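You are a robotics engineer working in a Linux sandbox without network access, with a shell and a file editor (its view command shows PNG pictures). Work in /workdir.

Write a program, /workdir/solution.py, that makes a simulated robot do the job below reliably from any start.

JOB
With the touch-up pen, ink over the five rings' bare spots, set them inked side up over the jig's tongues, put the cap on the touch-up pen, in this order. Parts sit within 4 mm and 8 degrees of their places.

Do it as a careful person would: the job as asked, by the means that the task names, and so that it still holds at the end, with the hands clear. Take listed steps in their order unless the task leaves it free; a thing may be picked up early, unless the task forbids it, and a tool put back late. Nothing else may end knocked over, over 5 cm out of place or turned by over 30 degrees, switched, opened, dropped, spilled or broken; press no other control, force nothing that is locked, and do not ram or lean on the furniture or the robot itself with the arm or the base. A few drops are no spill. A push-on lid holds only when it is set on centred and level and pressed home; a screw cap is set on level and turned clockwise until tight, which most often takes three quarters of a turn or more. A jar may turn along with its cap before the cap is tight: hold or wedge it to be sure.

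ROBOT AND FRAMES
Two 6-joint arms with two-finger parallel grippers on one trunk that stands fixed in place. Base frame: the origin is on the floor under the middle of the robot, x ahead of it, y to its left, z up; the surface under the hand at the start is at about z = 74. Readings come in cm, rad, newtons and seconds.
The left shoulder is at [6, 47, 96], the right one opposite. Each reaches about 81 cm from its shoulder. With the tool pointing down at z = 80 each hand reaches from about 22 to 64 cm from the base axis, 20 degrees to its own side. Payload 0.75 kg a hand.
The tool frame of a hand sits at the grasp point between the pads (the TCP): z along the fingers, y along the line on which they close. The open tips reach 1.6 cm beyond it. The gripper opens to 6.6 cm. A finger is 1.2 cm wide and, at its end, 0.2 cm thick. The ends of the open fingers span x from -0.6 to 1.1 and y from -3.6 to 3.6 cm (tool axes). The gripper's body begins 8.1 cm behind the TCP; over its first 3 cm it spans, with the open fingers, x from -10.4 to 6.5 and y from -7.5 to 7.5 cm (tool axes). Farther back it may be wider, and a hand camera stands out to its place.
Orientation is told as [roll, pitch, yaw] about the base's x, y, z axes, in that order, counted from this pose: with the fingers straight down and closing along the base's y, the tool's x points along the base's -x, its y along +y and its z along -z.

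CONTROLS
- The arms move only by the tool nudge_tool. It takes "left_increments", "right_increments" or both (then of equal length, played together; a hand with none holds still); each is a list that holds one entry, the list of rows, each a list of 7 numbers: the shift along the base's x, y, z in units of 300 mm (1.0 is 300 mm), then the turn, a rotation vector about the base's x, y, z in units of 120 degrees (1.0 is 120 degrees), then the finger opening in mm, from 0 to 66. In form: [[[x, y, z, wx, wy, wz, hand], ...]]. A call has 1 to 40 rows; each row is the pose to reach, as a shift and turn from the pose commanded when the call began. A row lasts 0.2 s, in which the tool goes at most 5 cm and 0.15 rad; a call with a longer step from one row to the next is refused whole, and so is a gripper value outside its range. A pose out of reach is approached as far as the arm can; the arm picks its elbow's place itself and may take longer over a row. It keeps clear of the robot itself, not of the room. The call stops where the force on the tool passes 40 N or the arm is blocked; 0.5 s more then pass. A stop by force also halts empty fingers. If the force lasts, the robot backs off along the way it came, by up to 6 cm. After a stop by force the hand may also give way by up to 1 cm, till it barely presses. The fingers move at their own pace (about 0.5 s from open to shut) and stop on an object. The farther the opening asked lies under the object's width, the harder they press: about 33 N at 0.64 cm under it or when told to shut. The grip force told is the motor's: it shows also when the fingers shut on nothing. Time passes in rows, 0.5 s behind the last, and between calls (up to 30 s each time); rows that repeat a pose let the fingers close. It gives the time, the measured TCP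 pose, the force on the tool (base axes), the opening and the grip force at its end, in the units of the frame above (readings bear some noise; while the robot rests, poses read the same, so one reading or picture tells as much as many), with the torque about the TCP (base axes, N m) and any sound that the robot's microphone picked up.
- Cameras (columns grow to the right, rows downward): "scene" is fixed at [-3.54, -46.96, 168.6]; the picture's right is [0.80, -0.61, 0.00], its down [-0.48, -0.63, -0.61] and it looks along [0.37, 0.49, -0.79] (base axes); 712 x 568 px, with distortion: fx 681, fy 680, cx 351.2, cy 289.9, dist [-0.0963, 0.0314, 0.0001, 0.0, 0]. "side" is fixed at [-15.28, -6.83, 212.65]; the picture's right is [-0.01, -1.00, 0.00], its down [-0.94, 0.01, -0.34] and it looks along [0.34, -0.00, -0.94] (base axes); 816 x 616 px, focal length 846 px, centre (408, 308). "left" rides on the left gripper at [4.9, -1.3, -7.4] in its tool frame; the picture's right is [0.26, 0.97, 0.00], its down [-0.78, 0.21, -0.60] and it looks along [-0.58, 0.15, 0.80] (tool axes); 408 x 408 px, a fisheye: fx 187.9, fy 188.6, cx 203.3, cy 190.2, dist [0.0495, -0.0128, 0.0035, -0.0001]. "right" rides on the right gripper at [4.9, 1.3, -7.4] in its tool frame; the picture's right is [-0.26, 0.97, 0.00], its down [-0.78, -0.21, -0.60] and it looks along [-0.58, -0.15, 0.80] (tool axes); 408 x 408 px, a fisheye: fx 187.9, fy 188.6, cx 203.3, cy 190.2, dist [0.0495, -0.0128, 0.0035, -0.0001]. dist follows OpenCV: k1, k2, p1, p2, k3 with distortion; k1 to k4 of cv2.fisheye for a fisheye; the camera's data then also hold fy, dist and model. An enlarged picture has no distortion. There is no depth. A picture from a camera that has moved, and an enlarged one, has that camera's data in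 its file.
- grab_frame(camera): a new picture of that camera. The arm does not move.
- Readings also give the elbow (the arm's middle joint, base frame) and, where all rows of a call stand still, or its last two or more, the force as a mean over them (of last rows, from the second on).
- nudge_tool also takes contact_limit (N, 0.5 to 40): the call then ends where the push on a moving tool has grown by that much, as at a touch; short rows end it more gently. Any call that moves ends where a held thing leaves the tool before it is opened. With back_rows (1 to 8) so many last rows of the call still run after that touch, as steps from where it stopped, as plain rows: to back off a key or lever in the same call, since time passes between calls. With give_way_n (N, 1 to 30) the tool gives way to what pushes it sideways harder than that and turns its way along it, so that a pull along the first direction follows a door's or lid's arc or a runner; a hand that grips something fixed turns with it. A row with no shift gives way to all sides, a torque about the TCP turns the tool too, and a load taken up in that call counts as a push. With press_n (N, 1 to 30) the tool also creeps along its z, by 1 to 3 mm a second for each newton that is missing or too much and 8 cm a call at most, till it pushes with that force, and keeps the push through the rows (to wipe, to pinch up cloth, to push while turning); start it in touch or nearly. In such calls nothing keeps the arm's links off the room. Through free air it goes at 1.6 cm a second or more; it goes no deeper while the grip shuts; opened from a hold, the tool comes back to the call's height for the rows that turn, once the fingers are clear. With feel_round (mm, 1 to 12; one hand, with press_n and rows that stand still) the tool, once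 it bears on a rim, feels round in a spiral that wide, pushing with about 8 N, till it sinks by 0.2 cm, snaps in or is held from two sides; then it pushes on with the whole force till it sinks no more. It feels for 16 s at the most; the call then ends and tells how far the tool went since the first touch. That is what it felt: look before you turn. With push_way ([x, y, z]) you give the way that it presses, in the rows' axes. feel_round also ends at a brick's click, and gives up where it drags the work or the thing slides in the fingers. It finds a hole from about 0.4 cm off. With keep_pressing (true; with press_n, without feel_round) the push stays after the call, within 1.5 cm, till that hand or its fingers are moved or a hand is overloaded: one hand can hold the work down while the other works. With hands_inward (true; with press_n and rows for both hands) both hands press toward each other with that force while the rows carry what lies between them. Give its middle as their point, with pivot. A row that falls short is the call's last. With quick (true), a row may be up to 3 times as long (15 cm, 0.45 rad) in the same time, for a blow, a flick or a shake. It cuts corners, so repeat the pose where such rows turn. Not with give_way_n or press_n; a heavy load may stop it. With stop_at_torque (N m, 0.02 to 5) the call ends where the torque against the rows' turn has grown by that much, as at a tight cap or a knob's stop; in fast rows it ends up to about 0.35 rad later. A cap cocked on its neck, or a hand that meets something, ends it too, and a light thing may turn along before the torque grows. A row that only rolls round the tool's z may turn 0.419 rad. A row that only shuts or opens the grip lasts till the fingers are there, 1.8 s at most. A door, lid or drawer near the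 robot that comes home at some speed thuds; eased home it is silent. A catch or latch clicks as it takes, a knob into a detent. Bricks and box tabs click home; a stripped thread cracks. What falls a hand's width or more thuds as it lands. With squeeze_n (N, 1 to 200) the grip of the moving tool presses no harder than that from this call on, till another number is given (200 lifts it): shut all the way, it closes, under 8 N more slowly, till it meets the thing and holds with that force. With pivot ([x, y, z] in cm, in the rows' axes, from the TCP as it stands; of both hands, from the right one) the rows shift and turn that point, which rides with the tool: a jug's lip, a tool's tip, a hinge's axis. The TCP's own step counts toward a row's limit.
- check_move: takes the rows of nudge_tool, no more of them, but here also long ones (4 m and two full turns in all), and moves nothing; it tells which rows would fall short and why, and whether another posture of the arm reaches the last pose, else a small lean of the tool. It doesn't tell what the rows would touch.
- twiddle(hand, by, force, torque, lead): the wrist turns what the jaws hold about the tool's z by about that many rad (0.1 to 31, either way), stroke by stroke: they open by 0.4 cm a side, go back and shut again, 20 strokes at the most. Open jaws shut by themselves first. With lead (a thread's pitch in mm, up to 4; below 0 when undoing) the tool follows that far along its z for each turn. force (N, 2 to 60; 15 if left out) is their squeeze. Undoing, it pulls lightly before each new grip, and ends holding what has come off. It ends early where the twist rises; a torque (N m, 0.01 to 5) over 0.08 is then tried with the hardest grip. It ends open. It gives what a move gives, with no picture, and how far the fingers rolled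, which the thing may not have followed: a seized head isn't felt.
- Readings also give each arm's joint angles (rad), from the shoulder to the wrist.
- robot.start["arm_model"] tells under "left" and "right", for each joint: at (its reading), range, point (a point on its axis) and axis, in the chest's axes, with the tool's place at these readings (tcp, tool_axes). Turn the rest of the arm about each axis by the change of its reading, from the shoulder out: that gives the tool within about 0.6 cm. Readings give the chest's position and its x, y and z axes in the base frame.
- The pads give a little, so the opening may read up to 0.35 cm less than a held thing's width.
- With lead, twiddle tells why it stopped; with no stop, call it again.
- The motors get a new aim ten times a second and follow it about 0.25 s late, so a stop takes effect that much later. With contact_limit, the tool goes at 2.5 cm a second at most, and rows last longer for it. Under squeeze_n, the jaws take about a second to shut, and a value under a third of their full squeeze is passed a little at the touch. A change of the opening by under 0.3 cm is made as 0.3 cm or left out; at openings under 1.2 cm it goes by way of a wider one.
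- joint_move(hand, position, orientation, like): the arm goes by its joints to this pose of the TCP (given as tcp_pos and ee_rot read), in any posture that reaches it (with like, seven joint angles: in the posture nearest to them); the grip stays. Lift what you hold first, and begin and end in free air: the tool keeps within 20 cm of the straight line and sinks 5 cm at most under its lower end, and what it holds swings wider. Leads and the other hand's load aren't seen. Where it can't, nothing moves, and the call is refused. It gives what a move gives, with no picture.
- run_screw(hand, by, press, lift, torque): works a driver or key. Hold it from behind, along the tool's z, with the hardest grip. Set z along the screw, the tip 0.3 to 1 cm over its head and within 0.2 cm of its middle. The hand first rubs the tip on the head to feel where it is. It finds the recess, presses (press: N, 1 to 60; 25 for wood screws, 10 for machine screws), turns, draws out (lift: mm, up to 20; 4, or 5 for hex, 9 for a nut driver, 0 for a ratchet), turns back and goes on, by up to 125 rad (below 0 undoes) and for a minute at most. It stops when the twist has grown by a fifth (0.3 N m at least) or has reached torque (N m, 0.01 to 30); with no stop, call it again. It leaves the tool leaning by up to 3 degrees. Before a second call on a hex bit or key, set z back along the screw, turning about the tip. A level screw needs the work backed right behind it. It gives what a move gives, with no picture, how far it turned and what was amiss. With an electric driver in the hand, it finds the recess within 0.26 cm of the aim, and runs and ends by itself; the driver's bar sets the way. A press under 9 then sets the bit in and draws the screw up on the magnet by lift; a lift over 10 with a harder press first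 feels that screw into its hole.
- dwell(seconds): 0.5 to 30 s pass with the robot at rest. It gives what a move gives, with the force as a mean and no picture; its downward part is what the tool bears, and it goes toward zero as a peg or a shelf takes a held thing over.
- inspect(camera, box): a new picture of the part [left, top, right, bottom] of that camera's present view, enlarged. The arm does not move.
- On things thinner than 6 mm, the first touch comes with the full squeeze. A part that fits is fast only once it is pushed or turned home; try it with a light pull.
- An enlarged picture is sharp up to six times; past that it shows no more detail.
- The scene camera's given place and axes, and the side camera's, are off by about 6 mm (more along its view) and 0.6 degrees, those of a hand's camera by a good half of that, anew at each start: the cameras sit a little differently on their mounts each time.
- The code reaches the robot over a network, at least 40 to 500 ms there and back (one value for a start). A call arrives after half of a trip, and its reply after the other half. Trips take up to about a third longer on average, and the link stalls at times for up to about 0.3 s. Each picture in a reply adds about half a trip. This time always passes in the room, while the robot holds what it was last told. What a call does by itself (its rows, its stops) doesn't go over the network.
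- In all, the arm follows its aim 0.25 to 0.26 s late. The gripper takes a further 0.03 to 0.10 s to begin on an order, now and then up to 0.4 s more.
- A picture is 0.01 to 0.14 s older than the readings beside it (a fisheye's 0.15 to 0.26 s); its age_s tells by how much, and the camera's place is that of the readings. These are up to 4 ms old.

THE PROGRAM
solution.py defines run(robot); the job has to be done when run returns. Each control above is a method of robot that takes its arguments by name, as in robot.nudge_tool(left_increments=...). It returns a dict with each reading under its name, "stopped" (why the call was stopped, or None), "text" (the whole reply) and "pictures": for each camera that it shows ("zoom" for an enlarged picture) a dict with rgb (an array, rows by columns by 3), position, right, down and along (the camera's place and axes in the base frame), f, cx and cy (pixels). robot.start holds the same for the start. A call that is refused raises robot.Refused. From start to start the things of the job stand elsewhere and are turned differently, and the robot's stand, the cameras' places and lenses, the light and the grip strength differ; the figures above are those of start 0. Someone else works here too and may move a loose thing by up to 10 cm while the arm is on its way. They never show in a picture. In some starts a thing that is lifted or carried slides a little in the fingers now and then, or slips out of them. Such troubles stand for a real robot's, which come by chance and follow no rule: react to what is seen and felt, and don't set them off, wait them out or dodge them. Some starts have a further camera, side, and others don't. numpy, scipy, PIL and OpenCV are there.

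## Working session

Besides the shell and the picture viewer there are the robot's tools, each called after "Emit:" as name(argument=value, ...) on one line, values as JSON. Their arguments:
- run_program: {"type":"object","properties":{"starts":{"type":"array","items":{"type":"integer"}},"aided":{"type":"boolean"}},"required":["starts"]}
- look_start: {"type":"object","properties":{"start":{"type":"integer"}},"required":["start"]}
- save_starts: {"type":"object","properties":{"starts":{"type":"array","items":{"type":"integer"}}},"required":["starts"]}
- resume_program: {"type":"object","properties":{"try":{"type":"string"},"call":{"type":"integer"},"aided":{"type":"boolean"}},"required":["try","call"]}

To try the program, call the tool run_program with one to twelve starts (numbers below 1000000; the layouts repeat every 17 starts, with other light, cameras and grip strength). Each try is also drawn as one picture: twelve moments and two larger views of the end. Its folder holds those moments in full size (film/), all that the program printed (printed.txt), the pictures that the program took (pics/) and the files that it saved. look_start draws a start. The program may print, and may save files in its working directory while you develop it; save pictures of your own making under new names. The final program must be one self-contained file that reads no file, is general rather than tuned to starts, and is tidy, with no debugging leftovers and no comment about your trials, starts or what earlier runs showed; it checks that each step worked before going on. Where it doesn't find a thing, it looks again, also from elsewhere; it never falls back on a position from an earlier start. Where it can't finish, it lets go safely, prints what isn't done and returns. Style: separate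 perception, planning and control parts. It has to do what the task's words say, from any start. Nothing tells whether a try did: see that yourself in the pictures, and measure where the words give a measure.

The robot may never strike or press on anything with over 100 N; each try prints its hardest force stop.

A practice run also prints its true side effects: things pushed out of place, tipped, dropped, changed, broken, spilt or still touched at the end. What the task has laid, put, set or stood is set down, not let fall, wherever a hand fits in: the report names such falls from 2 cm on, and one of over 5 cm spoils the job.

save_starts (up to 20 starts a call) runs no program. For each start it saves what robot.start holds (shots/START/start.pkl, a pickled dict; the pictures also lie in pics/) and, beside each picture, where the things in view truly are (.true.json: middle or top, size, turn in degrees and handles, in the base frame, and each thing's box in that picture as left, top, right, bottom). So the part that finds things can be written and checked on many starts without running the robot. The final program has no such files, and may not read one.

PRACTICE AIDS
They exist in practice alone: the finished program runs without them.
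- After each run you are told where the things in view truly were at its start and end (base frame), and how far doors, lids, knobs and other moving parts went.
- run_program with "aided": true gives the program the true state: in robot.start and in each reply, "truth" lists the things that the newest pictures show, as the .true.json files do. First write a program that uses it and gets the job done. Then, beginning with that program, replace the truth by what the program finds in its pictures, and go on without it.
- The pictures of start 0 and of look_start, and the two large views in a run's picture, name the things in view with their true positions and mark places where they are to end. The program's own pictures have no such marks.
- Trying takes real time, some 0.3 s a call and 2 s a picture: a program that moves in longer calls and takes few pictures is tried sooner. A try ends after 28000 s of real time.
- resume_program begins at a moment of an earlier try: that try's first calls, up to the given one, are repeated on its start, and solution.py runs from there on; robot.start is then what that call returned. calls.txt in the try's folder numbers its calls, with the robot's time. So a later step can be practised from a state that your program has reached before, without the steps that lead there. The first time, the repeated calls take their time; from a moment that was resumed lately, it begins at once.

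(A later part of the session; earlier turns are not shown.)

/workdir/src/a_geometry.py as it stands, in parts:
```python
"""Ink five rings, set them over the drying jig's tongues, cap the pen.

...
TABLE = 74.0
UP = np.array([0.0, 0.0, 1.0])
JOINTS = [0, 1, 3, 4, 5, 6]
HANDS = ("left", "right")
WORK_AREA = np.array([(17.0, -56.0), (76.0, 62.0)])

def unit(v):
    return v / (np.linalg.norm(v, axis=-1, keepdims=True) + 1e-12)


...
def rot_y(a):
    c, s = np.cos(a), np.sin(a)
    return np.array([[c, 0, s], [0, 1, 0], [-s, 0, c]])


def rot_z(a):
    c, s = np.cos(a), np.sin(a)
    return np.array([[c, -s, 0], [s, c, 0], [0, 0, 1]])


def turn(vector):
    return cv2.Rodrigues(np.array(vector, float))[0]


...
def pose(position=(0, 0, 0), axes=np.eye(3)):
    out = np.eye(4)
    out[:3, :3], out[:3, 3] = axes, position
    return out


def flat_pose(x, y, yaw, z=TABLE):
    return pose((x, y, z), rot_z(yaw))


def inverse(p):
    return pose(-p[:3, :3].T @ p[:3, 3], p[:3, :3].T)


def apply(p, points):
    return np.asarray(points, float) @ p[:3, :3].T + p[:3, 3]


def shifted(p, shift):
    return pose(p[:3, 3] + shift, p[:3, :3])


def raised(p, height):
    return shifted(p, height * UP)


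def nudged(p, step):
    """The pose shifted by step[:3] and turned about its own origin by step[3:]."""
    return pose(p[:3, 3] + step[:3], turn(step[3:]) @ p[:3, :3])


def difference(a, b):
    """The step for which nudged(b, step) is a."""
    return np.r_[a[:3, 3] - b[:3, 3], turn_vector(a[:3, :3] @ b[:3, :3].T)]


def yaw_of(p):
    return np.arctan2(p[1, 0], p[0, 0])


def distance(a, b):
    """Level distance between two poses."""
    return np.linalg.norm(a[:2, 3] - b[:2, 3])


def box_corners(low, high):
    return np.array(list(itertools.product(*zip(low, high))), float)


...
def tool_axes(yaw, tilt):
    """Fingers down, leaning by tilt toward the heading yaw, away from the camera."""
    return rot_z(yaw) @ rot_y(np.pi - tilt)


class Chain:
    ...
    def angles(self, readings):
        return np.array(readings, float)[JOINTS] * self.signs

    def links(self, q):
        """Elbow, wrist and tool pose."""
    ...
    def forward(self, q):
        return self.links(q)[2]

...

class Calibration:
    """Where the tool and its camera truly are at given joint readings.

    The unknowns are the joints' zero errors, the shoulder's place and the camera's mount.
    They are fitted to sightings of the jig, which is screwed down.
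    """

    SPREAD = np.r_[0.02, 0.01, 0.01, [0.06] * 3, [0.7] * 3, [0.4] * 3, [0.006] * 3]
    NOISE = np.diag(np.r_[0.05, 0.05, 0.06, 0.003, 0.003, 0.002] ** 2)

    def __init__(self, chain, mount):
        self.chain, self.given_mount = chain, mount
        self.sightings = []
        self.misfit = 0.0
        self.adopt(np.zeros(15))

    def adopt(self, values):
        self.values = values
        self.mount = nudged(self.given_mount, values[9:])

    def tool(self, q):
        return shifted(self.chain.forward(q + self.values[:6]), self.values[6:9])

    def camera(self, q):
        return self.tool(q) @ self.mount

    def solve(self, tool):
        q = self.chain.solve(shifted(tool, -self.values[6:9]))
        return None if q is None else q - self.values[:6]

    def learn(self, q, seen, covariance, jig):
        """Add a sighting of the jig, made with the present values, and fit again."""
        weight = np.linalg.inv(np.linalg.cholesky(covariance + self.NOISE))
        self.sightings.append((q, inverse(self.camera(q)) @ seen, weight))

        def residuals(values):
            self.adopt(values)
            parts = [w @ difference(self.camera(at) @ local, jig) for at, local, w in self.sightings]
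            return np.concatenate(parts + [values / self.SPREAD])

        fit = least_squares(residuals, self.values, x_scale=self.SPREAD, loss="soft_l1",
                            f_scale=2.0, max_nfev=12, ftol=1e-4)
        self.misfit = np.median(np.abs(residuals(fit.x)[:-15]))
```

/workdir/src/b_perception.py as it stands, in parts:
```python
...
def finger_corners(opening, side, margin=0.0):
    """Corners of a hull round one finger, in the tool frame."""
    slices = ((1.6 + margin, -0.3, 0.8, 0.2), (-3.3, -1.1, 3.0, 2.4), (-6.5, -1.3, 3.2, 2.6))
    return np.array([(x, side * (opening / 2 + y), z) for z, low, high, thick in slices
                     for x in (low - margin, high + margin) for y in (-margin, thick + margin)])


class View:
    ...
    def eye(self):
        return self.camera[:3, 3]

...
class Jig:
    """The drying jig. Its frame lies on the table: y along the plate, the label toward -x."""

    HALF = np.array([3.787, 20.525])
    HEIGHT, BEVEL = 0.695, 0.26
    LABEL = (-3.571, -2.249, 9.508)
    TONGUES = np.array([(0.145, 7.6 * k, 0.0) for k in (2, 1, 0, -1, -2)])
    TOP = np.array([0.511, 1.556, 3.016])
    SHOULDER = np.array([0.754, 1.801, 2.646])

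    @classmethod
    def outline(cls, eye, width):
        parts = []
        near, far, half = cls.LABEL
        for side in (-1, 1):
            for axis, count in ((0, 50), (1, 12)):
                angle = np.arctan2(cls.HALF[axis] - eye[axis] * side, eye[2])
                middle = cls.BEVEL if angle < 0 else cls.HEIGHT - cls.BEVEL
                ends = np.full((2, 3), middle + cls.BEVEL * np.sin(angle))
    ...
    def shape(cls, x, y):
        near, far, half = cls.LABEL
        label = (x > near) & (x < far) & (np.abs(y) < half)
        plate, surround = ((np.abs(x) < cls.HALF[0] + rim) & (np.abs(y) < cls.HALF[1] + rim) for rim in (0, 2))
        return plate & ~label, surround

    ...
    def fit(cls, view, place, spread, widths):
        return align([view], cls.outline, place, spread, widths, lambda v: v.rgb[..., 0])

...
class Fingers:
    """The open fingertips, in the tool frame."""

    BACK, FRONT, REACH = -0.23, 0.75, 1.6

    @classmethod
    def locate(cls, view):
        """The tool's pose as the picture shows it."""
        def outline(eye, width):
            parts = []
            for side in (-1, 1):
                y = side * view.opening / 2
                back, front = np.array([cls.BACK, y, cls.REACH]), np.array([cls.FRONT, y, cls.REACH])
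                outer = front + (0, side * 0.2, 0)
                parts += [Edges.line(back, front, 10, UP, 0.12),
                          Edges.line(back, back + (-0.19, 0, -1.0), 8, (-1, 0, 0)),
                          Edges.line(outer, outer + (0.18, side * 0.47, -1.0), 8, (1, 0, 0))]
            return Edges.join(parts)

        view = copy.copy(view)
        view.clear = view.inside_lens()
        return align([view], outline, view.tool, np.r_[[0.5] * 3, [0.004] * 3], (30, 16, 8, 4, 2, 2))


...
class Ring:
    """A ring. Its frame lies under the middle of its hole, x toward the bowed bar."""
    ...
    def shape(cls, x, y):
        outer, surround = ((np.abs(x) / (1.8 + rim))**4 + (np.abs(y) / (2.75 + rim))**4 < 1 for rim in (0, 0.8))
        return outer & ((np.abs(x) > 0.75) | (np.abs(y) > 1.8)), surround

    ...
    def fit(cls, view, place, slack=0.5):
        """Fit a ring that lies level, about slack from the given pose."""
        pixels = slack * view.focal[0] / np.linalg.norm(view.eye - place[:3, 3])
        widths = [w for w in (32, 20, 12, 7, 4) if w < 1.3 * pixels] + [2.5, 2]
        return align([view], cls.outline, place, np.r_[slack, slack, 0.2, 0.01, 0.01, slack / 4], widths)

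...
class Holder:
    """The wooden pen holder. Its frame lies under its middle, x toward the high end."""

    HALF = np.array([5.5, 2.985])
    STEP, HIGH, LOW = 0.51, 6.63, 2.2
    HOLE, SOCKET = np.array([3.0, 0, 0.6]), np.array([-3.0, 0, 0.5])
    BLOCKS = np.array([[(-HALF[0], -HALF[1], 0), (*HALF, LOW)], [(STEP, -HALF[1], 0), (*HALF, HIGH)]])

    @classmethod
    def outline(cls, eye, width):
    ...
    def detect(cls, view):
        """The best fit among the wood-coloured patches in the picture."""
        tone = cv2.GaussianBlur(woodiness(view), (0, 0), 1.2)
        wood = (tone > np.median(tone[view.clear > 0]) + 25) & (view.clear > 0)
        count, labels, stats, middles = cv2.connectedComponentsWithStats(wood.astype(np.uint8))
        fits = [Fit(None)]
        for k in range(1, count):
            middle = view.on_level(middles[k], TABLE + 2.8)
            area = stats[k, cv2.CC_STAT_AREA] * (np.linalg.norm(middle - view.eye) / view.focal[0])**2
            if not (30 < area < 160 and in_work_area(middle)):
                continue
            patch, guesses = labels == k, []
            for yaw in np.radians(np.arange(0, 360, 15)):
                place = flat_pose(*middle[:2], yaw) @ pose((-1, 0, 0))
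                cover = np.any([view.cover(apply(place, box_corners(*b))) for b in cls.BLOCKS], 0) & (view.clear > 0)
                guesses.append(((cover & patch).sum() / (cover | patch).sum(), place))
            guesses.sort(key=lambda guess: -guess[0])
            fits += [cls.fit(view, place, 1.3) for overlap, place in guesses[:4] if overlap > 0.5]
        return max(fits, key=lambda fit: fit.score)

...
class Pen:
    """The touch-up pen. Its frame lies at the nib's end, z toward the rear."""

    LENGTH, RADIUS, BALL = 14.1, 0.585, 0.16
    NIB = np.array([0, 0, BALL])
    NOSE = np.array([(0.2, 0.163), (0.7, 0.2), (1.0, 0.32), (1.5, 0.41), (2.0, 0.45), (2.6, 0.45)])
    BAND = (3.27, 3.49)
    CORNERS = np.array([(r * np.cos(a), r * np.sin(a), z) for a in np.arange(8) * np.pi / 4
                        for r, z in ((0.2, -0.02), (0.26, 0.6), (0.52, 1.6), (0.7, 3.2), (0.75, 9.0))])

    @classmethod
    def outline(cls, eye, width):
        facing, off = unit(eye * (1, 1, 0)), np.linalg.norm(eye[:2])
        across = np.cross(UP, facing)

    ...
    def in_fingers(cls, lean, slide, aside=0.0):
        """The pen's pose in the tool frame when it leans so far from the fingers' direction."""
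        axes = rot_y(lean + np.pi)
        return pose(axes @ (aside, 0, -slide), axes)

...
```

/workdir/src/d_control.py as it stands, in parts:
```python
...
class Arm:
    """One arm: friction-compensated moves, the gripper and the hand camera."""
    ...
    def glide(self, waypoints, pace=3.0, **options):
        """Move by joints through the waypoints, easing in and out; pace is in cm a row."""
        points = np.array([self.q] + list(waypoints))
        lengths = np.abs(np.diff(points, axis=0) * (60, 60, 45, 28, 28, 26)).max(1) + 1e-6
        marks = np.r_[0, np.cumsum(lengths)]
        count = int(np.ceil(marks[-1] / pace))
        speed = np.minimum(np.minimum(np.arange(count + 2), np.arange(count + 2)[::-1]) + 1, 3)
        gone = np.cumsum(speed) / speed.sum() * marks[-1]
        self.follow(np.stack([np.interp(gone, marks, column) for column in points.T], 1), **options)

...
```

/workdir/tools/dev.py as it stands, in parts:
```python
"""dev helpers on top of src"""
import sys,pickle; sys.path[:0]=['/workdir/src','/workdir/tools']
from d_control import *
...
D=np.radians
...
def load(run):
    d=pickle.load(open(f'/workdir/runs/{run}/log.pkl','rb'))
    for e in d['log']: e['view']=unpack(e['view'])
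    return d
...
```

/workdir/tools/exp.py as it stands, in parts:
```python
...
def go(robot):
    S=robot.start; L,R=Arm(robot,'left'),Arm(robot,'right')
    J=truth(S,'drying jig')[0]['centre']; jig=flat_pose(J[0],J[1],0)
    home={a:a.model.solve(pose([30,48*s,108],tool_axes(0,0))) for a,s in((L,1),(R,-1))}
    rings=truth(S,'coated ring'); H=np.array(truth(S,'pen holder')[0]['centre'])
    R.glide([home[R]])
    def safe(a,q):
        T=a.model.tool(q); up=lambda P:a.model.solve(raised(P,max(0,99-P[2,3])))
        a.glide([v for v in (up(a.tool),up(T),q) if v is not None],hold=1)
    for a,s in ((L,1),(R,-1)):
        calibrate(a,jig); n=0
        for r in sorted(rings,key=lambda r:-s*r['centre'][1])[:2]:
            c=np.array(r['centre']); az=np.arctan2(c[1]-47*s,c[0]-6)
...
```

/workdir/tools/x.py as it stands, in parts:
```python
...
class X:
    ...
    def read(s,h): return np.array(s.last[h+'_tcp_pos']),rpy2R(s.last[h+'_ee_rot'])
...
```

View /tmp/m.png

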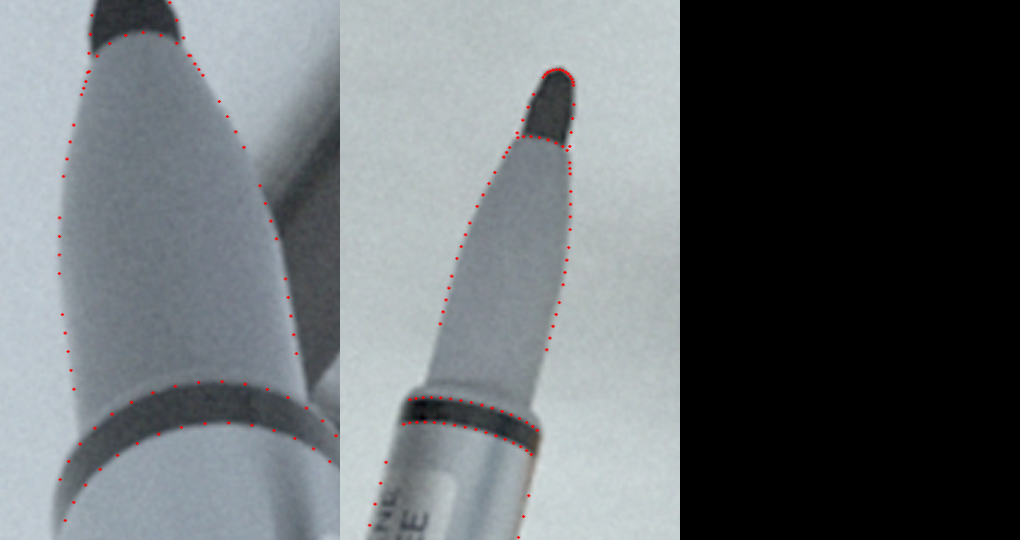

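```bash
cd /workdir; python - <<'E'
s=open('src/b_perception.py').read()
s=s.replace("LENGTH, RADIUS, BALL = 14.1, 0.585, 0.16","LENGTH, RADIUS, BALL = 14.1, 0.6, 0.138")
s=s.replace("[(0.2, 0.163), (0.7, 0.2), (1.0, 0.32), (1.5, 0.41), (2.0, 0.45), (2.6, 0.45)]","[(0.2, 0.166), (0.747, 0.241), (1.0, 0.315), (1.5, 0.421), (2.0, 0.465), (2.6, 0.453)]")
s=s.replace("BAND = (3.27, 3.49)","BAND = (3.316, 3.534)")
s=s.replace('''            fits += [cls.fit(view, place, 1.3) for overlap, place in guesses[:4] if overlap > 0.5]
        return max(fits, key=lambda fit: fit.score)''','''            for overlap, place in guesses[:3]:
                for way in (place, place @ pose((2, 0, 0), rot_z(np.pi))) if overlap > 0.5 else ():
                    fits.append(cls.fit(view, way, 1.3))
        return min(fits, key=lambda fit: fit.misfit if fit.count > 70 else np.inf)''')
s=s.replace('''    BACK, FRONT, REACH = -0.23, 0.75, 1.6
''','''    BACK, FRONT, REACH = -0.23, 0.75, 1.6
    TIPS = np.array([(BACK + FRONT) / 2, 0, REACH])
''')
s=s.replace('''    SHOULDER = np.array([0.754, 1.801, 2.646])
''','''    SHOULDER = np.array([0.754, 1.801, 2.646])
    REST = 1.2
''')
open('src/b_perception.py','w').write(s)
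s=open('src/a_geometry.py').read()
a=s.index("class Calibration:")
s=s[:a]+'''class Calibration:
    """Where the tool and its camera truly are at given joint readings.

    The unknowns are the joints' zero errors, the shoulder's place, the camera's mount and the
    place of the jig. They are fitted to sightings of the jig, which is screwed down.
    """

    SPREAD = np.r_[0.025, 0.01, 0.01, [0.06] * 3, [1.2] * 3, [0.4] * 3, [0.006] * 3, 20, 20, 1]
    NOISE = np.diag(np.r_[0.05, 0.05, 0.06, 0.003, 0.003, 0.002] ** 2)

    def __init__(self, chain, mount):
        self.chain, self.given_mount = chain, mount
        self.reset(None)

    def reset(self, jig):
        """Start afresh; a given jig stays where it is and so ties this arm to the other."""
        self.sightings, self.tips = [], None
        self.first_jig = jig
        self.spread = self.SPREAD * np.r_[[1] * 15, [1 if jig is None else 1e-4] * 3]
        self.adopt(np.zeros(18))

    def adopt(self, values):
        self.values = values
        self.mount = nudged(self.given_mount, values[9:15])

    @property
    def jig(self):
        return nudged(self.first_jig, np.r_[self.values[15:17], 0, 0, 0, self.values[17]])

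    def tool(self, q):
        return shifted(self.chain.forward(q + self.values[:6]), self.values[6:9])

    def camera(self, q):
        return self.tool(q) @ self.mount

    def solve(self, tool):
        q = self.chain.solve(shifted(tool, -self.values[6:9]))
        return None if q is None else q - self.values[:6]

    def learn_jig(self, q, seen, covariance):
        """Add a sighting of the jig, made with the present values."""
        if self.first_jig is None:
            self.first_jig = flat_pose(*seen[:2, 3], yaw_of(seen))
        weight = np.linalg.inv(np.linalg.cholesky(covariance + self.NOISE))
        self.sightings.append((q, inverse(self.camera(q)) @ seen, weight))
        self.refit()

    def learn_tips(self, point, seen):
        """Add where a point of the tool frame was seen, in that frame, with the present values."""
        self.tips = point, apply(inverse(self.mount), seen)
        self.refit()

    def refit(self):
        def residuals(values):
            self.adopt(values)
            parts = [w @ difference(self.camera(q) @ local, self.jig) for q, local, w in self.sightings]
            if self.tips:
                parts.append((apply(self.mount, self.tips[1]) - self.tips[0]) / 0.01)
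            return np.concatenate(parts + [values / self.spread])

        self.adopt(least_squares(residuals, self.values, x_scale=self.spread, loss="soft_l1",
                                 f_scale=2.0, max_nfev=20, ftol=1e-4).x)
'''
open('src/a_geometry.py','w').write(s)
E
cat > src/c_planning.py <<'E'
from b_perception import *  # DEV


# ======================================================================================
# Planning
# ======================================================================================

@dataclass(eq=False)
class Part:
    """What is known of one ring."""
    pose: np.ndarray
    spot: np.ndarray = None
    tongue: int = None
    inked: bool = False
    seated: bool = False


@dataclass(eq=False)
class Room:
    """What is known of the things on the table."""
    jig: np.ndarray = None
    holder: np.ndarray = None
    pen_stands: bool = True
    rings: list = field(default_factory=list)

    def seat(self, tongue):
        return self.jig @ pose(Jig.TONGUES[tongue] + Jig.REST * UP)

    def boxes(self):
        """Obstacles as (name, frame, low corner, high corner)."""
        base = np.eye(4)
        boxes = [("table", base, (0, -200, 0), (200, 200, TABLE)),
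                 ("platform", base, (-30, -66, 0), (17.5, 66, 84))]
        if self.holder is None:
            boxes.append(("unseen", base, (0, -200, 0), (200, 200, TABLE + Pen.LENGTH + 2)))
        else:
            boxes += [("holder", self.holder, *block) for block in Holder.BLOCKS]
            boxes.append(("holder", self.holder, Holder.SOCKET - (1, 1, 0), Holder.SOCKET + (1, 1, 4.2)))
            if self.pen_stands:
                boxes.append(("pen", self.holder, Holder.HOLE - (1.4, 1.4, 0), Holder.HOLE + (1.4, 1.4, 15)))
        if self.jig is None:
            return boxes + [("behind", base, (56, -200, 0), (200, 200, 102))]
        row = np.array([1.0, Jig.TONGUES[0, 1] + Jig.SHOULDER[1], Jig.TOP[2]])
        boxes += [("jig", self.jig, (*-Jig.HALF, 0), (*Jig.HALF, Jig.HEIGHT)),
                  ("jig", self.jig, row * (-1, -1, 0), row),
                  ("behind", self.jig @ pose((5.5, 0, 0), rot_y(0.34)), (0, -26, 0), (20, 35, 29)),
                  ("behind", self.jig, (14, -200, 0), (200, 200, 9)),
                  ("behind", self.jig, (-60, 54, 0), (200, 200, 18))]
        return boxes + [(ring, ring.pose, Ring.CORNERS[0], Ring.CORNERS[-1]) for ring in self.rings]


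def body_points():
    """Points on the surface of the gripper's body."""
    grid = np.stack(np.meshgrid(np.linspace(-10.8, 6.7, 8), np.linspace(-7.7, 7.7, 7),
                                np.linspace(-15.5, -7.6, 4), indexing="ij"), -1)
    shell = np.ones(grid.shape[:3], bool)
    shell[1:-1, 1:-1, :-1] = False
    return grid[shell]


def finger_points(opening):
    slices = np.stack([finger_corners(opening, side).reshape(3, 4, 3) for side in (-1, 1)], 1)
    return np.concatenate([np.linspace(slices[0], slices[1], 6), slices[2:]]).reshape(-1, 3)


def ring_points(grip):
    return apply(grip, [(x, y, 0) for x in (-1.6, 0.15, 1.9) for y in (-2.7, -0.9, 0.9, 2.7)])


def pen_points(grip):
    return apply(grip, [(x, y, z) for x, y in box_corners((-0.5, -0.5), (0.5, 0.5)) for z in range(-1, 15, 2)])


def ring_grips():
    """Ways to hold a ring, as (cost, the ring's pose in the tool frame, the opening to come in with)."""
    grips = []
    for quarter, degrees in itertools.product(range(4), (-12, 0, 15, 30, 45)):
        axes = tool_axes(quarter * np.pi / 2, np.radians(degrees))
        bite = Fingers.TIPS + (np.clip(degrees / 20, -1, 1) * 0.45, 0, 0)
        lowest = min((axes @ (x, 0, Fingers.REACH))[2] for x in (Fingers.BACK, Fingers.FRONT))
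        position = np.r_[(0.165 if quarter % 2 else 0.1, 0) - (axes @ bite)[:2], -lowest]
        cost = ((degrees - 5) / 32)**2 + (0 if quarter % 2 else 0.3)
        grips.append((cost, inverse(pose(position, axes)), 52.0 if quarter % 2 else 66.0))
    return grips


HEADINGS = np.radians(np.arange(-180, 180, 12))


class Planner:
    """Chooses tool poses and ways between them for one arm."""

    BODY = body_points()
    GRIPS = ring_grips()

    def __init__(self, room, model):
        self.room, self.model = room, model

    def strain(self, tool):
        """How awkward a pose is for the arm; infinite if it can't be held safely."""
        q = self.model.solve(tool)
        if q is None:
            return np.inf
        low, high = self.model.chain.limits.T
        if np.any((q < low + 0.12) | (q > high - 0.12)) or q[2] < 0.42 or q[4] < 0.25 or abs(q[3]) > 1.9:
            return np.inf
        terms = np.array([max(0.85 - q[2], q[2] - 2.3, 0) / 0.3, max(0.6 - q[4], 0) / 0.25, q[3] / 2, q[5] / 3])
        return terms @ terms

    def gauge(self, opening, load=None, touching=()):
        """A function that tells each obstacle's spare distance from the arm at given angles.

        Fingers and load may touch what is named in touching.
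        """
        boxes = [box for box in self.room.boxes() if not (box[0] == "pen" and "pen" in touching)]
        names = [box[0] for box in boxes]
        frames, low, high = (np.array([box[k] for box in boxes], float) for k in (1, 2, 3))
        fine = finger_points(opening / 10) if load is None else np.r_[finger_points(opening / 10), load]
        hand = np.r_[fine, self.BODY]
        pads = np.tile(np.r_[[0.25] * len(fine), [0.9] * len(self.BODY), [5.0] * 9], (len(boxes), 1))
        pads[[name in touching for name in names], :len(fine)] = -np.inf

        def spare(q):
            elbow, wrist, tool = self.model.chain.links(q + self.model.values[:6])
            points = np.r_[apply(tool, hand), np.linspace(elbow, wrist, 9)] + self.model.values[6:9]
            local = (points - frames[:, None, :3, 3]) @ frames[:, :3, :3]
            out = np.maximum(low[:, None] - local, local - high[:, None])
            return (np.linalg.norm(np.maximum(out, 0), axis=2) + np.minimum(out.max(2), 0) - pads).min(1)

        return spare, np.array([name == "behind" for name in names])

    def crowding(self, tool, gauge):
        """Cost of being near things; what stands behind the jig is only roughly known."""
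        spare, rough = gauge
        room = spare(self.model.solve(tool))
        if room[~rough].min() < 0:
            return np.inf
        return 0.6 * np.maximum(1.2 - room[~rough], 0).max() + 0.8 * np.maximum(1 - room[rough], 0).max()

    def choose(self, options, opening, load=None, touching=()):
        """Of the options (cost, tool poses that must all be possible), the best and its whole cost."""
        gauge = self.gauge(opening, load, touching)
        rough = [cost + max(self.strain(tool) for tool in tools) for cost, tools in options]
        best, choice = np.inf, None
        for k in np.argsort(rough):
            if rough[k] >= best:
                break
            cost = rough[k] + max(self.crowding(tool, gauge) for tool in options[k][1])
            if cost < best:
                best, choice = cost, options[k][1]
        return best, choice

    def lifted(self, tool, height):
        """Joint angles for the tool at no less than a height, drawn in if the reach asks for it."""
        inward = unit((self.model.chain.shoulder - tool[:3, 3]) * (1, 1, 0))
        for step in range(8):
            q = self.model.solve(shifted(raised(tool, max(height - tool[2, 3], 0)), step * inward))
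            if q is not None and q[2] > 0.4 and abs(q[3]) < 2.0:
                return q
        return None

    def route(self, start, goal, opening, load=None):
        """Joint waypoints to the goal: the lowest way that keeps clear, or else the clearest."""
        spare, _ = self.gauge(opening, load)
        needed = np.minimum(np.minimum(spare(start), spare(goal)) - 0.3, 2.2)
        tools = [self.model.tool(q) for q in (start, goal)]
        top = max(tool[2, 3] for tool in tools)
        ways = [[goal]]
        for height in top + np.array([0, 3, 6, 10, 15, 20, 26]):
            ends = [self.lifted(tool, height) for tool in tools]
            if height < 115 and all(q is not None for q in ends):
                middle = self.model.tool(np.mean(ends, axis=0))
                inward = unit((self.model.chain.shoulder - middle[:3, 3]) * (1, 1, 0))
                bend = self.lifted(shifted(middle, 8 * inward), height)
                ways += [[*ends, goal]] + ([] if bend is None else [[ends[0], bend, ends[1], goal]])
        best, choice = -np.inf, None
        for way in ways:
            samples = [q for a, b in zip([start] + way, way)
                       for q in np.linspace(a, b, int(np.abs((b - a) * LEVERS).max() / 1.5) + 2)]
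            margin = min((spare(q) - needed).min() for q in samples)
            if margin >= 0:
                return way
            if margin > best:
                best, choice = margin, way
        return choice if best > -1.5 else None

    def viewpoint(self, target, away, opening, load=None, slant=0.0):
        """Cost and tool pose for looking at a point from about that far and that slant from above."""
        ahead = -0.1 if load is None else 0.2
        options = []
        for yaw, tilt, far in itertools.product(HEADINGS, np.radians([0, 15, 30, 45]), away * np.array([1, 1.3, 1.7])):
            axes = tool_axes(yaw, tilt)
            local = self.model.mount[:3, 3] + far * np.array([np.sin(ahead), 0, np.cos(ahead)])
            cost = ((tilt - ahead - slant) / 0.5)**2 + 2 * (far / away - 1)
            options.append((cost, [pose(target - axes @ local, axes)]))
        cost, tools = self.choose(options, opening, load)
        return cost, tools and tools[0]

    def nib_on(self, point, grip, touching, leans=(0, 10, 20), headings=HEADINGS, rise=3.0):
        """Cost and tool pose that stand the pen, held with this grip, on a point."""
        upright = np.arctan2(-grip[0, 2], -grip[2, 2])
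        options = []
        for yaw, lean in itertools.product(headings, np.radians(leans)):
            axes = tool_axes(yaw, upright + lean)
            tool = pose(point - axes @ grip[:3, 3], axes)
            options.append(((lean / 0.15)**2, [tool, raised(tool, rise)]))
        cost, tools = self.choose(options, 12.0, pen_points(grip), touching)
        return cost, tools and tools[0]

    def ring_at(self, place, grip, opening, touching, leans=(0,)):
        """Cost and tool pose that have a ring, held with this grip, at a place."""
        options = []
        for lean in np.radians(leans):
            tool = place @ inverse(grip)
            tool = pose(place[:3, 3], turn(-lean * tool[:3, 1])) @ shifted(tool, -place[:3, 3])
            options.append(((lean / 0.06)**2, [tool, raised(tool, 3.5)]))
        cost, tools = self.choose(options, opening, None, touching)
        return cost, tools and tools[0]

    def ring_costs(self, place, touching, leans=(0,)):
        """The cost of each grip on a ring at a place."""
        return np.array([cost / 2 + self.ring_at(place, grip, opening, touching, leans)[0]
                         for cost, grip, opening in self.GRIPS])


def free_places(room, ring):
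    """Level poses on the open table before the jig, well away from all but this ring."""
    others = [(other.pose, 9.0) for other in room.rings if other is not ring and not other.seated]
    places = [room.jig @ flat_pose(x, y, yaw, 0) for x in (-10, -14, -18) for y in range(-42, 43, 6)
              for yaw in np.radians(np.arange(0, 360, 45))]
    return [place for place in places if place[0, 3] > 25
            and all(distance(place, other) > gap for other, gap in others + [(room.holder, 15.0)])]


def plan_carry(room, planners, ring, pen_planner=None):
    """The next carry of a ring, as (planner, grip number, place or None for its tongue).

    Without pen_planner the ring goes straight to its tongue if one grip suits both places; else
    it goes to a place from which it can. With pen_planner that place is one that the pen reaches.
    """
    here = [p.ring_costs(ring.pose, ("table", ring)) for p in planners]
    seat = [p.ring_costs(room.seat(ring.tongue), ("jig",), SEAT_LEANS) for p in planners]
    plans = []
    if pen_planner is None:
        plans = [(a[k] + b[k], p, k, None) for p, a, b in zip(planners, here, seat) for k in range(len(a))]

    def cheapest(costs, place):
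        """Rough best (cost, planner, grip number) for handling the ring at a place as well."""
        return min(((c[k] + p.strain(place @ inverse(p.GRIPS[k][1])), p, k) for p, c in zip(planners, costs)
                    for k in np.argsort(c)[:5] if c[k] < np.inf), key=lambda e: e[0], default=(np.inf, None, None))

    if min((plan[0] for plan in plans), default=np.inf) > DETOUR:
        rough = []
        for place in free_places(room, ring):
            first, second = cheapest(here, place), cheapest(seat, place)
            onward = second[0] if pen_planner is None else min(second[0], DETOUR + 4)
            rough.append((first[0] + onward + distance(place, ring.pose) / 60, first, second, place))
        rough = sorted((entry for entry in rough if entry[0] < np.inf), key=lambda entry: entry[0])
        for cost, (_, planner, k), (_, next_planner, next_k), place in rough:
            cost += planner.ring_at(place, *planner.GRIPS[k][1:], ("table", ring))[0]
            if pen_planner:
                cost += 3 * pen_planner.nib_on(place[:3, 3], PEN_GRIP, ("table", ring))[0]
            else:
                cost += next_planner.ring_at(place, *planner.GRIPS[next_k][1:], ("table", ring))[0]
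            if cost < np.inf:
                plans.append((cost + DETOUR, planner, k, place))
            if sum(plan[3] is not None for plan in plans) >= 12:
                break
    best = min(plans, key=lambda plan: plan[0], default=(np.inf,))
    return best[1:] if best[0] < np.inf else None


SEAT_LEANS = (0, 4, 8)
DETOUR = 4.0
PEN_GRIP = Pen.in_fingers(np.radians(30), 8.4)
E
python - <<'E'
s=open('/workdir/src/a_geometry.py').read()
s=s.replace('HANDS = ("left", "right")\n','LEVERS = np.array([60, 60, 45, 28, 28, 26])\nHANDS = ("left", "right")\n')
open('/workdir/src/a_geometry.py','w').write(s)
s=open('/workdir/src/d_control.py').read()
s=s.replace("* (60, 60, 45, 28, 28, 26))","* LEVERS)")
open('/workdir/src/d_control.py','w').write(s)
E
cat > /tmp/t8.py <<'E'
import sys,time,json; sys.path.insert(0,'/workdir/tools')
from dev import *
class Rb: pass
for s in range(17):
    r=Rb(); r.start=pickle.load(open(f'/workdir/shots/{s}/start.pkl','rb')); T={}
    for cam in('scene','side','left','right'):
        for t in json.load(open(f'/workdir/shots/{s}/pics/000_{cam}.true.json'))['things']: T[(t['name'],tuple(t['centre']))]=t
    T=list(T.values()); g=lambda n:[t for t in T if t['name']==n]
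    room=Room(flat_pose(*g('drying jig')[0]['centre'][:2],0),flat_pose(*g('pen holder')[0]['centre'][:2],D(g('pen holder')[0]['yaw'])))
    room.rings=[Part(flat_pose(*t['centre'][:2],D(t['yaw']+90))@pose((-.2,0,0))) for t in g('coated ring')]
    P=[Planner(room,Arm(r,h).model) for h in HANDS]; t0=time.time()
    o='%d pen %.1f |'%(s,P[1].nib_on(apply(room.holder,Holder.HOLE),PEN_GRIP,('pen','holder','table'),(0,),rise=9)[0])
    room.pen_stands=False
    ink=[P[1].nib_on(raised(ring.pose,.5)[:3,3],PEN_GRIP,('table',ring))[0] for ring in room.rings]; room.pen_stands=True
    for k,ring in enumerate(room.rings):
        ring.tongue=(k*2+s)%5; n=''
        if ink[k]>4:
            pl=plan_carry(room,P,ring,P[1]); n+='S'+('LR'[P.index(pl[0])] if pl else '!')
            if pl: ring.pose=pl[2]
        for it in range(3):
            pl=plan_carry(room,P,ring)
            if not pl: n+='!'; break
            n+=' '+'LR'[P.index(pl[0])]+'%d/%d'%(pl[1]//5,(-12,0,15,30,45)[pl[1]%5])
            if pl[2] is None: ring.pose=room.seat(ring.tongue); ring.seated=True; break
            ring.pose=pl[2]
        o+=' %.1f%s |'%(ink[k],n)
    print(o,'%.0fs'%(time.time()-t0))
E
python /tmp/t8.py
```

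```text
0 pen 0.6 | 6.0SL L3/0 | 0.5 R1/15 | 0.1 R2/15 | 0.4 L2/15 | 0.6 R1/15 | 1s
1 pen 0.5 | infSL L3/0 | infSL L3/0 | infSL L3/0 | 0.0 L2/-12 | 0.0 L0/15 | 2s
2 pen 0.3 | 1.4 L1/0 | 0.1 R1/15 | 0.5 R0/0 L3/0 | 5.9SL L0/15 | 0.4 L3/15 | 1s
3 pen 0.4 | infSL! | infS! L1/0 | 0.0 L0/30 | infSL R0/45 | 0.4 R1/15 L0/15 | 1s
4 pen 0.3 | infSL! | infSL L3/30 | 0.1! | infSL L0/15 | 0.6! | 2s
5 pen 0.6 | infSL L1/0 | 0.2 L1/0 | 0.4 L3/30 | 0.1 L1/0 | 0.8 R1/30 L0/15 | 1s
6 pen 0.4 | infSL L3/0 | 0.0 L3/30 | 0.1 L3/0 | 0.3 L0/15 | 0.6 L1/0 R2/-12 | 1s
7 pen 0.3 | 5.7SL L3/0 | 0.1 L0/-12 R1/15 | infSL L3/0 | infSL L0/30 | 0.2 L3/0 | 1s
8 pen 0.6 | infS! L3/15 | infS! L3/0 | 0.0 L3/0 | 0.3 R2/-12 | 0.3 L1/-12 | 1s
9 pen 0.3 | infSL R0/30 | 0.4 L2/15 L0/30 | 6.0SL! | 0.5! | 0.2! | 1s
10 pen 0.5 | 0.1 L1/0 | infSL L2/0 | 0.4 R0/30 | 0.2 L2/15 | 1.9 L2/-12 | 1s
11 pen 0.3 | infSL L3/0 | infSL L1/0 | 0.0 L3/30 | 0.0 L1/0 | 0.3! | 2s
12 pen 0.6 | infSL L3/0 | 0.0 L2/0 R0/30 | 0.6 L2/-12 | 0.2 L3/15 | 1.9 R0/30 L3/0 | 1s
13 pen 0.1 | infS! L3/0 | 0.0 L3/0 | 6.0SL L3/0 | 0.1 L2/-12 | 0.2 L3/0 | 1s
14 pen 0.4 | 0.0 L1/0 R0/45 | infSL L3/0 | 1.4 L0/30 | 0.1 L2/15 | 0.5 R3/0 L2/0 | 1s
15 pen 0.6 | 0.0 L0/15 | 0.2! | infSL R0/30 | 0.1 L3/30 | 0.4 R2/-12 | 0s
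16 pen 0.4 | infSL L0/30 | 0.5 R0/15 | 0.2 R3/0 L2/0 | 1.4! | 0.6 R1/0 | 1s
```

```bash
cd /workdir; cat > /tmp/t9.py <<'E'
exec(open('/tmp/t8.py').read().split("    o='%d pen")[0].replace("range(17)","(3,4,9,11,15,16,8)")+'''
    print(s,room.jig[:2,3],room.holder[:2,3],[r.pose[:2,3].round().tolist() for r in room.rings])
    for k in range(5):
        o=[]
        for p,n in zip(P,'LR'):
            c=p.ring_costs(room.seat(k),('jig',),SEAT_LEANS); o+=['%s%d/%d:%.1f'%(n,j//5,(-12,0,15,30,45)[j%5],c[j]) for j in np.argsort(c)[:3] if c[j]<99]
        if len(o)<3:
            print('  ',k,o)
            for p,n in zip(P,'LR'):
                for j in (3,4,8,9,18,19):
                    t=room.seat(k)@inverse(p.GRIPS[j][1]); q=p.model.solve(t)
                    if q is not None: print('       ',n,j//5,j%5,q,p.gauge(p.GRIPS[j][2],None,('jig',))[0](q)[:11].round(1))
''')
E
python /tmp/t9.py
```

```text
3 [58.4  9. ] [ 46.1 -21.3] [[38.0, 25.0], [42.0, 39.0], [41.0, 9.0], [46.0, 20.0], [37.0, -11.0]]
   2 ['L0/30:0.8', 'L0/45:1.6']
        L 0 3 [-0.73  1.06  0.89  0.46  0.84 -0.98] [ 0.9 18.7 16.1 21.2 17.9 22.8  6.7  6.2  4.   9.4 32.8]
        L 0 4 [-0.79  1.    1.14  1.    0.64 -1.51] [ 0.9 17.9 15.6 21.2 17.6 22.8  5.8  6.2  4.7 12.8 34.2]
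        L 3 3 [-0.49  1.23  0.55 -0.51  1.15  1.24] [ 0.9 17.4 22.1 25.  22.9 25.3  4.6  2.3 -1.2  5.1 26.3]
        L 3 4 [-0.42  1.16  0.8  -0.87  1.01  1.58] [ 0.9 19.3 24.8 28.8 26.6 29.   1.9 -0.4 -2.1  5.1 24.9]
   3 []
        L 0 4 [-0.88  1.27  0.57  0.77  0.89 -1.25] [ 0.9 12.1  8.1 13.6 10.  15.2  5.8  6.2  4.7 12.8 35. ]
   4 ['R0/45:1.5', 'R0/30:6.3']
        R 0 3 [ 0.77  1.17  0.67 -0.44  0.96  0.96] [ 0.9 15.8  3.6  6.   3.9  7.6  6.7  6.2  4.   9.4 60.6]
        R 0 4 [ 0.82  1.07  0.99 -0.92  0.71  1.43] [ 0.9 16.8  1.   6.   2.5  7.6  5.8  6.2  4.7 12.8 60.6]
        R 1 4 [ 0.46  1.23  0.65  0.83  1.03 -1.48] [ 0.9 17.6  2.4  1.1  3.8 -0.1  4.9  5.8 -1.5  5.1 66.7]
4 [58.3  9. ] [ 47.7 -14.6] [[40.0, 24.0], [43.0, 32.0], [62.0, -17.0], [49.0, 21.0], [37.0, -26.0]]
   2 ['L0/30:0.8', 'L0/45:1.6']
        L 0 3 [-0.73  1.06  0.89  0.47  0.84 -0.98] [ 0.9 18.7 10.2 15.4 11.1 16.6  6.7  6.2  4.   9.4 32.9]
        L 0 4 [-0.79  1.    1.15  1.    0.64 -1.51] [ 0.9 17.9  9.6 15.4 11.  16.6  5.8  6.2  4.7 12.8 34.3]
        L 3 3 [-0.49  1.22  0.57 -0.51  1.14  1.25] [ 0.9 17.6 17.  19.5 16.8 19.   4.6  2.3 -1.2  5.1 26.4]
        L 3 4 [-0.42  1.16  0.81 -0.87  1.    1.58] [ 0.9 19.4 17.8 23.3 19.9 22.7  1.9 -0.4 -2.1  5.1 25. ]
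   3 []
        L 0 4 [-0.88  1.27  0.59  0.78  0.89 -1.26] [ 0.9 12.2  2.2  7.8  3.4  9.   5.8  6.2  4.7 12.8 35.1]
   4 []
        R 0 3 [ 0.77  1.17  0.67 -0.44  0.95  0.96] [ 0.9 15.9  3.1  0.3  0.6  1.4  6.7  6.2  4.   9.4 60.6]
        R 0 4 [ 0.82  1.07  0.99 -0.92  0.71  1.43] [ 0.9 16.8  0.4  0.2 -1.6  1.4  5.8  6.2  4.7 12.8 60.6]
        R 1 4 [ 0.46  1.23  0.66  0.84  1.02 -1.48] [ 0.9 17.7  0.4 -0.8  2.5  0.8  4.9  5.8 -1.5  5.1 66.7]
9 [58.4  4. ] [ 51.1 -25.9] [[50.0, 32.0], [35.0, -8.0], [48.0, 16.0], [39.0, -19.0], [45.0, -9.0]]
   2 []
        L 0 3 [-0.79  1.34  0.32  0.4   1.13 -0.9 ] [ 0.9 11.4 16.4 21.6 17.4 22.7  6.7  6.2  4.   9.4 28.1]
        L 0 4 [-0.85  1.15  0.83  0.85  0.78 -1.36] [ 0.9 15.3 16.1 21.6 17.3 22.7  5.8  6.2  4.7 12.8 30.1]
        L 3 4 [-0.49  1.32  0.47 -0.79  1.07  1.38] [ 0.9 15.6 23.2 29.  25.2 28.8  1.9 -0.4 -2.1  5.1 21. ]
   3 []
        R 0 4 [ 0.85  1.16  0.8  -0.84  0.79  1.35] [ 0.9 15.   8.6 14.   9.8 15.1  5.8  6.2  4.7 12.8 53. ]
        R 1 4 [ 0.5   1.35  0.42  0.78  1.08 -1.35] [ 0.9 15.   4.1  5.7  3.7  0.5  1.9  0.5 -2.1  5.1 59.1]
11 [43.4 24. ] [36.2 -3.4] [[29.0, 31.0], [32.0, 45.0], [23.0, 14.0], [31.0, 16.0], [48.0, -16.0]]
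15 [53.3 -1. ] [ 37.8 -30.3] [[40.0, 6.0], [32.0, 1.0], [58.0, 24.0], [44.0, -5.0], [42.0, -17.0]]
   2 []
        L 0 4 [-0.97  1.19  0.74  0.84  0.9  -1.41] [ 0.9 12.7 15.4 21.2 16.8 22.3  5.8  6.2  4.7 12.8 27.3]
        L 3 4 [-0.61  1.19  0.75 -0.84  0.89  1.41] [ 0.9 17.  24.9 29.2 26.2 29.1  1.9 -0.4 -2.1  5.1 20.1]
        R 0 3 [ 0.89  1.2   0.61 -0.47  1.03  1.07] [ 0.9 13.9 16.  18.4 17.4 13.   6.7  6.2  4.   9.4 45.4]
        R 0 4 [ 0.95  1.11  0.91 -0.9   0.83  1.49] [ 0.9 14.  15.4 20.2 16.8 15.5  5.8  6.2  4.7 12.8 45.4]
        R 1 3 [ 0.65  1.23  0.55  0.47  1.08 -1.09] [ 0.9 15.8 14.2 14.4 14.9  6.9  4.6  2.3 -1.2  5.1 47.7]
        R 1 4 [ 0.58  1.13  0.87  0.89  0.87 -1.49] [ 0.9 18.6 10.5 13.3 11.4  6.4  1.9 -0.4 -2.1  5.1 51.5]
16 [53.3 -1. ] [ 47.  -28.7] [[46.0, 29.0], [33.0, -16.0], [38.0, -3.0], [41.0, 13.0], [37.0, -37.0]]
   2 []
        L 0 4 [-0.97  1.19  0.74  0.84  0.9  -1.41] [ 0.9 12.7 13.5 18.6 15.1 20.   5.8  6.2  4.7 12.8 27.3]
        L 3 4 [-0.61  1.19  0.75 -0.84  0.89  1.41] [ 0.9 17.1 20.8 26.1 23.1 26.1  1.9 -0.4 -2.1  5.1 20.2]
        R 0 3 [ 0.89  1.2   0.61 -0.47  1.03  1.07] [ 0.9 13.9 13.9 18.6 15.3 18.1  6.7  6.2  4.   9.4 45.4]
        R 0 4 [ 0.95  1.11  0.92 -0.9   0.83  1.49] [ 0.9 14.  13.5 18.6 15.1 20.   5.8  6.2  4.7 12.8 45.4]
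        R 1 3 [ 0.65  1.23  0.56  0.47  1.07 -1.09] [ 0.9 15.9 11.2 13.9 11.8  9.   4.6  2.3 -1.2  5.1 47.7]
        R 1 4 [ 0.58  1.13  0.87  0.89  0.87 -1.49] [ 0.9 18.6  7.7 10.1  7.6  5.9  1.9 -0.4 -2.1  5.1 51.5]
8 [43.4 14. ] [ 26.  -15.3] [[31.0, 40.0], [29.0, 32.0], [28.0, 15.0], [44.0, -17.0], [26.0, 1.0]]
```

```bash
cd /workdir; python - <<'E'
s=open('src/c_planning.py').read()
s=s.replace("(-12, 0, 15, 30, 45)","(-12, 0, 15, 28, 38, 47)")
s=s.replace("np.any((q < low + 0.12) | (q > high - 0.12))","np.any((q < low + 0.04) | (q > high - 0.04))")
s=s.replace("terms = np.array([max(0.85 - q[2], q[2] - 2.3, 0) / 0.3, max(0.6 - q[4], 0) / 0.25, q[3] / 2, q[5] / 3])",
 "terms = np.array([max(q[1] - high[1] + 0.16, 0) / 0.08, max(0.85 - q[2], q[2] - 2.3, 0) / 0.3,\n                          q[3] / 2, max(0.6 - q[4], 0) / 0.25, q[5] / 3])")
s=s.replace('''        options = []
        for lean in np.radians(leans):
            tool = place @ inverse(grip)
            tool = pose(place[:3, 3], turn(-lean * tool[:3, 1])) @ shifted(tool, -place[:3, 3])
''','''        options = []
        axis = unit(np.cross(UP, self.model.chain.shoulder - place[:3, 3]))
        for lean in np.radians(leans):
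            tool = nudged(place, np.r_[0, 0, 0, lean * axis]) @ inverse(grip)
''').replace("(lean / 0.06)**2, [tool, raised(tool, 3.5)]","(lean / 0.08)**2, [tool, raised(tool, 3.0)]")
a=s.index("    others = [(other.pose, 9.0)"); b=s.index("def plan_carry")
s=s[:a]+'''    places = []
    for x, y in itertools.product((-8.5, -11.5, -15, -18.5), range(-45, 46, 3)):
        place = room.jig @ pose((x, y, 0))
        gap = min([distance(place, other.pose) for other in room.rings if other is not ring and not other.seated]
                  + [distance(place, room.holder) - 4.5])
        if place[0, 3] > 24 and gap > 6.8:
            places += [(0.3 * max(10 - gap, 0), place @ pose(axes=rot_z(k * np.pi / 4))) for k in range(8)]
    return places


'''+s[b:]
s=s.replace('"""Level poses on the open table before the jig, well away from all but this ring."""','"""Level poses on the open table before the jig, with a cost for being near other things."""')
s=s.replace("for place in free_places(room, ring):","for crowded, place in free_places(room, ring):").replace("rough.append((first[0] + onward + distance","rough.append((crowded + first[0] + onward + distance")
s=s.replace("SEAT_LEANS = (0, 4, 8)","SEAT_LEANS = (0, 3, 6, 9)")
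open('src/c_planning.py','w').write(s)
E
sed -i 's/pl\[1\]\/\/5,(-12,0,15,30,45)\[pl\[1\]%5\]/pl[1]\/\/6,(-12,0,15,28,38,47)[pl[1]%6]/' /tmp/t8.py; python /tmp/t8.py
cat > /tmp/t9.py <<'E'
exec(open('/tmp/t8.py').read().split("    o='%d pen")[0]+'''
    o=[]
    for k in range(5):
        c=np.array([p.ring_costs(room.seat(k),('jig',),SEAT_LEANS) for p in P]); a,j=np.unravel_index(c.argmin(),c.shape)
        if c.min()>1.5:
            t=P[a].ring_at(room.seat(k),*P[a].GRIPS[j][1:],('jig',),SEAT_LEANS)[1]
            o.append('%d %s%d/%d:%.1f lean%.0f q%s'%(k,'LR'[a],j//6,(-12,0,15,28,38,47)[j%6],c.min(),np.degrees(np.arccos(min(1,(t@P[a].GRIPS[j][1])[2,2]))),P[a].model.solve(t)[1:3]) if t is not None else '%d none'%k)
    if o: print(s,o)
''')
E
python /tmp/t9.py
```

```text
0 pen 0.6 | 6.0SL L3/0 | 0.5 R1/15 | 0.1 R2/15 | 0.4 L2/15 | 0.6 R1/15 | 1s
1 pen 0.5 | infSL L3/0 | infSL L3/0 | 6.8SL L3/0 | 0.0 L2/-12 | 0.0 L0/15 | 3s
2 pen 0.3 | 1.4 L1/0 | 0.1 R1/15 | 0.5 R0/0 L3/0 | 6.0SL L3/0 | 0.4 L3/15 | 1s
3 pen 0.4 | infSL R0/15 L0/47 | infSL L0/15 | 0.0 L0/28 | infSL R0/38 | 0.4 L0/38 | 4s
4 pen 0.3 | infSL R0/28 | infSL L0/15 | 0.1! | infSL L3/0 | 0.6 R0/0 L0/28 | 2s
5 pen 0.6 | infSL L1/0 | 0.2 L1/0 | 0.4 R0/15 | 0.1 L1/0 | 0.8 R1/28 L0/15 | 2s
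6 pen 0.4 | 8.0SL L3/0 | 0.0 L3/28 | 0.1 L3/0 | 0.3 L0/15 | 0.6 L1/0 R2/-12 | 1s
7 pen 0.3 | 4.1SL L3/0 | 0.1 L0/-12 R0/28 | infSL L3/0 | infSL L0/28 | 0.2 L3/0 | 3s
8 pen 0.6 | infSL L3/0 | infSL L3/0 | 0.0 L3/0 | 0.3 R2/-12 | 0.3 L1/-12 | 2s
9 pen 0.3 | infSL R0/28 | 0.4 R0/0 L0/28 | 6.2SL R0/38 | 0.5 R1/15 L0/15 | 0.2 R2/0 L0/38 | 2s
10 pen 0.5 | 0.1 L1/0 | infSL L2/0 | 0.4 R0/28 | 0.2 L2/15 | 1.9 L2/-12 | 1s
11 pen 0.3 | infSL L3/0 | infSL L2/0 | 0.0 L3/28 | 0.0 L1/0 | 0.3 R1/15 L3/0 | 3s
12 pen 0.6 | 7.0SL L3/0 | 0.0 L3/15 | 0.6 L2/-12 | 0.2 L3/0 | 1.9 R0/28 L3/0 | 2s
13 pen 0.1 | infSL L3/0 | 0.0 L3/0 | 6.0SL L3/0 | 0.1 L2/-12 | 0.2 L3/0 | 3s
14 pen 0.4 | 0.0 L0/38 | infSL L3/0 | 1.4 L0/15 | 0.1 L3/15 | 0.5 R3/0 L2/0 | 2s
15 pen 0.6 | 0.0 L0/15 | 0.2 R1/0 R0/38 | infSL R0/28 | 0.1 L3/28 | 0.4 R2/-12 | 1s
16 pen 0.4 | infSL L0/28 | 0.5 R0/15 | 0.2 L1/15 | 1.4 L2/0 R0/38 | 0.6 R1/0 | 1s
3 ['3 L0/47:8.2 lean9 q[1.18 0.86]']
4 ['3 L0/38:7.6 lean9 q[1.18 0.76]', '4 R0/28:2.6 lean3 q[1.14 0.74]']
9 ['2 L0/47:2.6 lean0 q[1.14 0.86]', '3 R0/47:3.0 lean0 q[1.16 0.83]']
14 ['4 R0/38:1.8 lean0 q[1.13 0.81]']
15 ['2 R0/38:1.9 lean3 q[1.1  0.89]']
16 ['2 R0/38:1.9 lean3 q[1.1  0.89]']
```

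```bash
cd /workdir; cat > /tmp/t9.py <<'E'
exec(open('/tmp/t8.py').read().split("    o='%d pen")[0].replace("range(17)","(4,)")+'''
    ring=room.rings[2]; p=P[1]; print(ring.pose[:2,3],np.degrees(yaw_of(ring.pose)),room.holder[:2,3],np.degrees(yaw_of(room.holder)))
    print(p.ring_costs(ring.pose,('table',ring)).reshape(4,-1)); print([b[0] if isinstance(b[0],str) else 'r' for b in room.boxes()])
    for j in range(24):
        t=ring.pose@inverse(p.GRIPS[j][1]); q=p.model.solve(t)
        if q is not None: print(j//6,j%6,q,p.gauge(p.GRIPS[j][2],None,('table',ring))[0](q)[:11].round(1))
''')
E
python /tmp/t9.py
```

```text
[ 62.37 -17.49] -147.00000000000003 [ 47.7 -14.6] -88.0
[[inf inf inf inf inf inf]
 [inf inf inf inf inf inf]
 [inf inf inf inf inf inf]
 [inf inf inf inf inf inf]]
['table', 'platform', 'holder', 'holder', 'holder', 'pen', 'jig', 'jig', 'behind', 'behind', 'behind', 'r', 'r', 'r', 'r', 'r']
0 0 [0.48 1.17 0.64 0.02 1.12 3.03] [ 5.9 18.7  3.7 -0.7  4.  -2.   2.   4.4 -0.7  1.5 70.7]
2 2 [ 0.47  1.14  0.71  0.03  1.03 -0.11] [ 6.4 19.4  4.3 -0.1  3.8 -0.6  2.1  4.8 -2.9  1.4 68.5]
2 3 [ 0.47  0.96  1.13  0.1   0.57 -0.18] [ 4.4 22.8  2.2 -1.6  3.2 -2.1  2.3  5.2 -0.9  3.5 70. ]
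2 4 [ 0.46  0.9   1.33  0.29  0.26 -0.37] [ 2.7 23.   0.5 -2.3  3.  -2.1  2.4  5.6  1.5  5.1 71.3]
2 5 [ 0.45  0.89  1.46  1.85  0.09 -1.93] [ 1.  22.2 -1.2 -3.   3.  -1.9  2.5  5.9  2.6  6.5 72.6]
```

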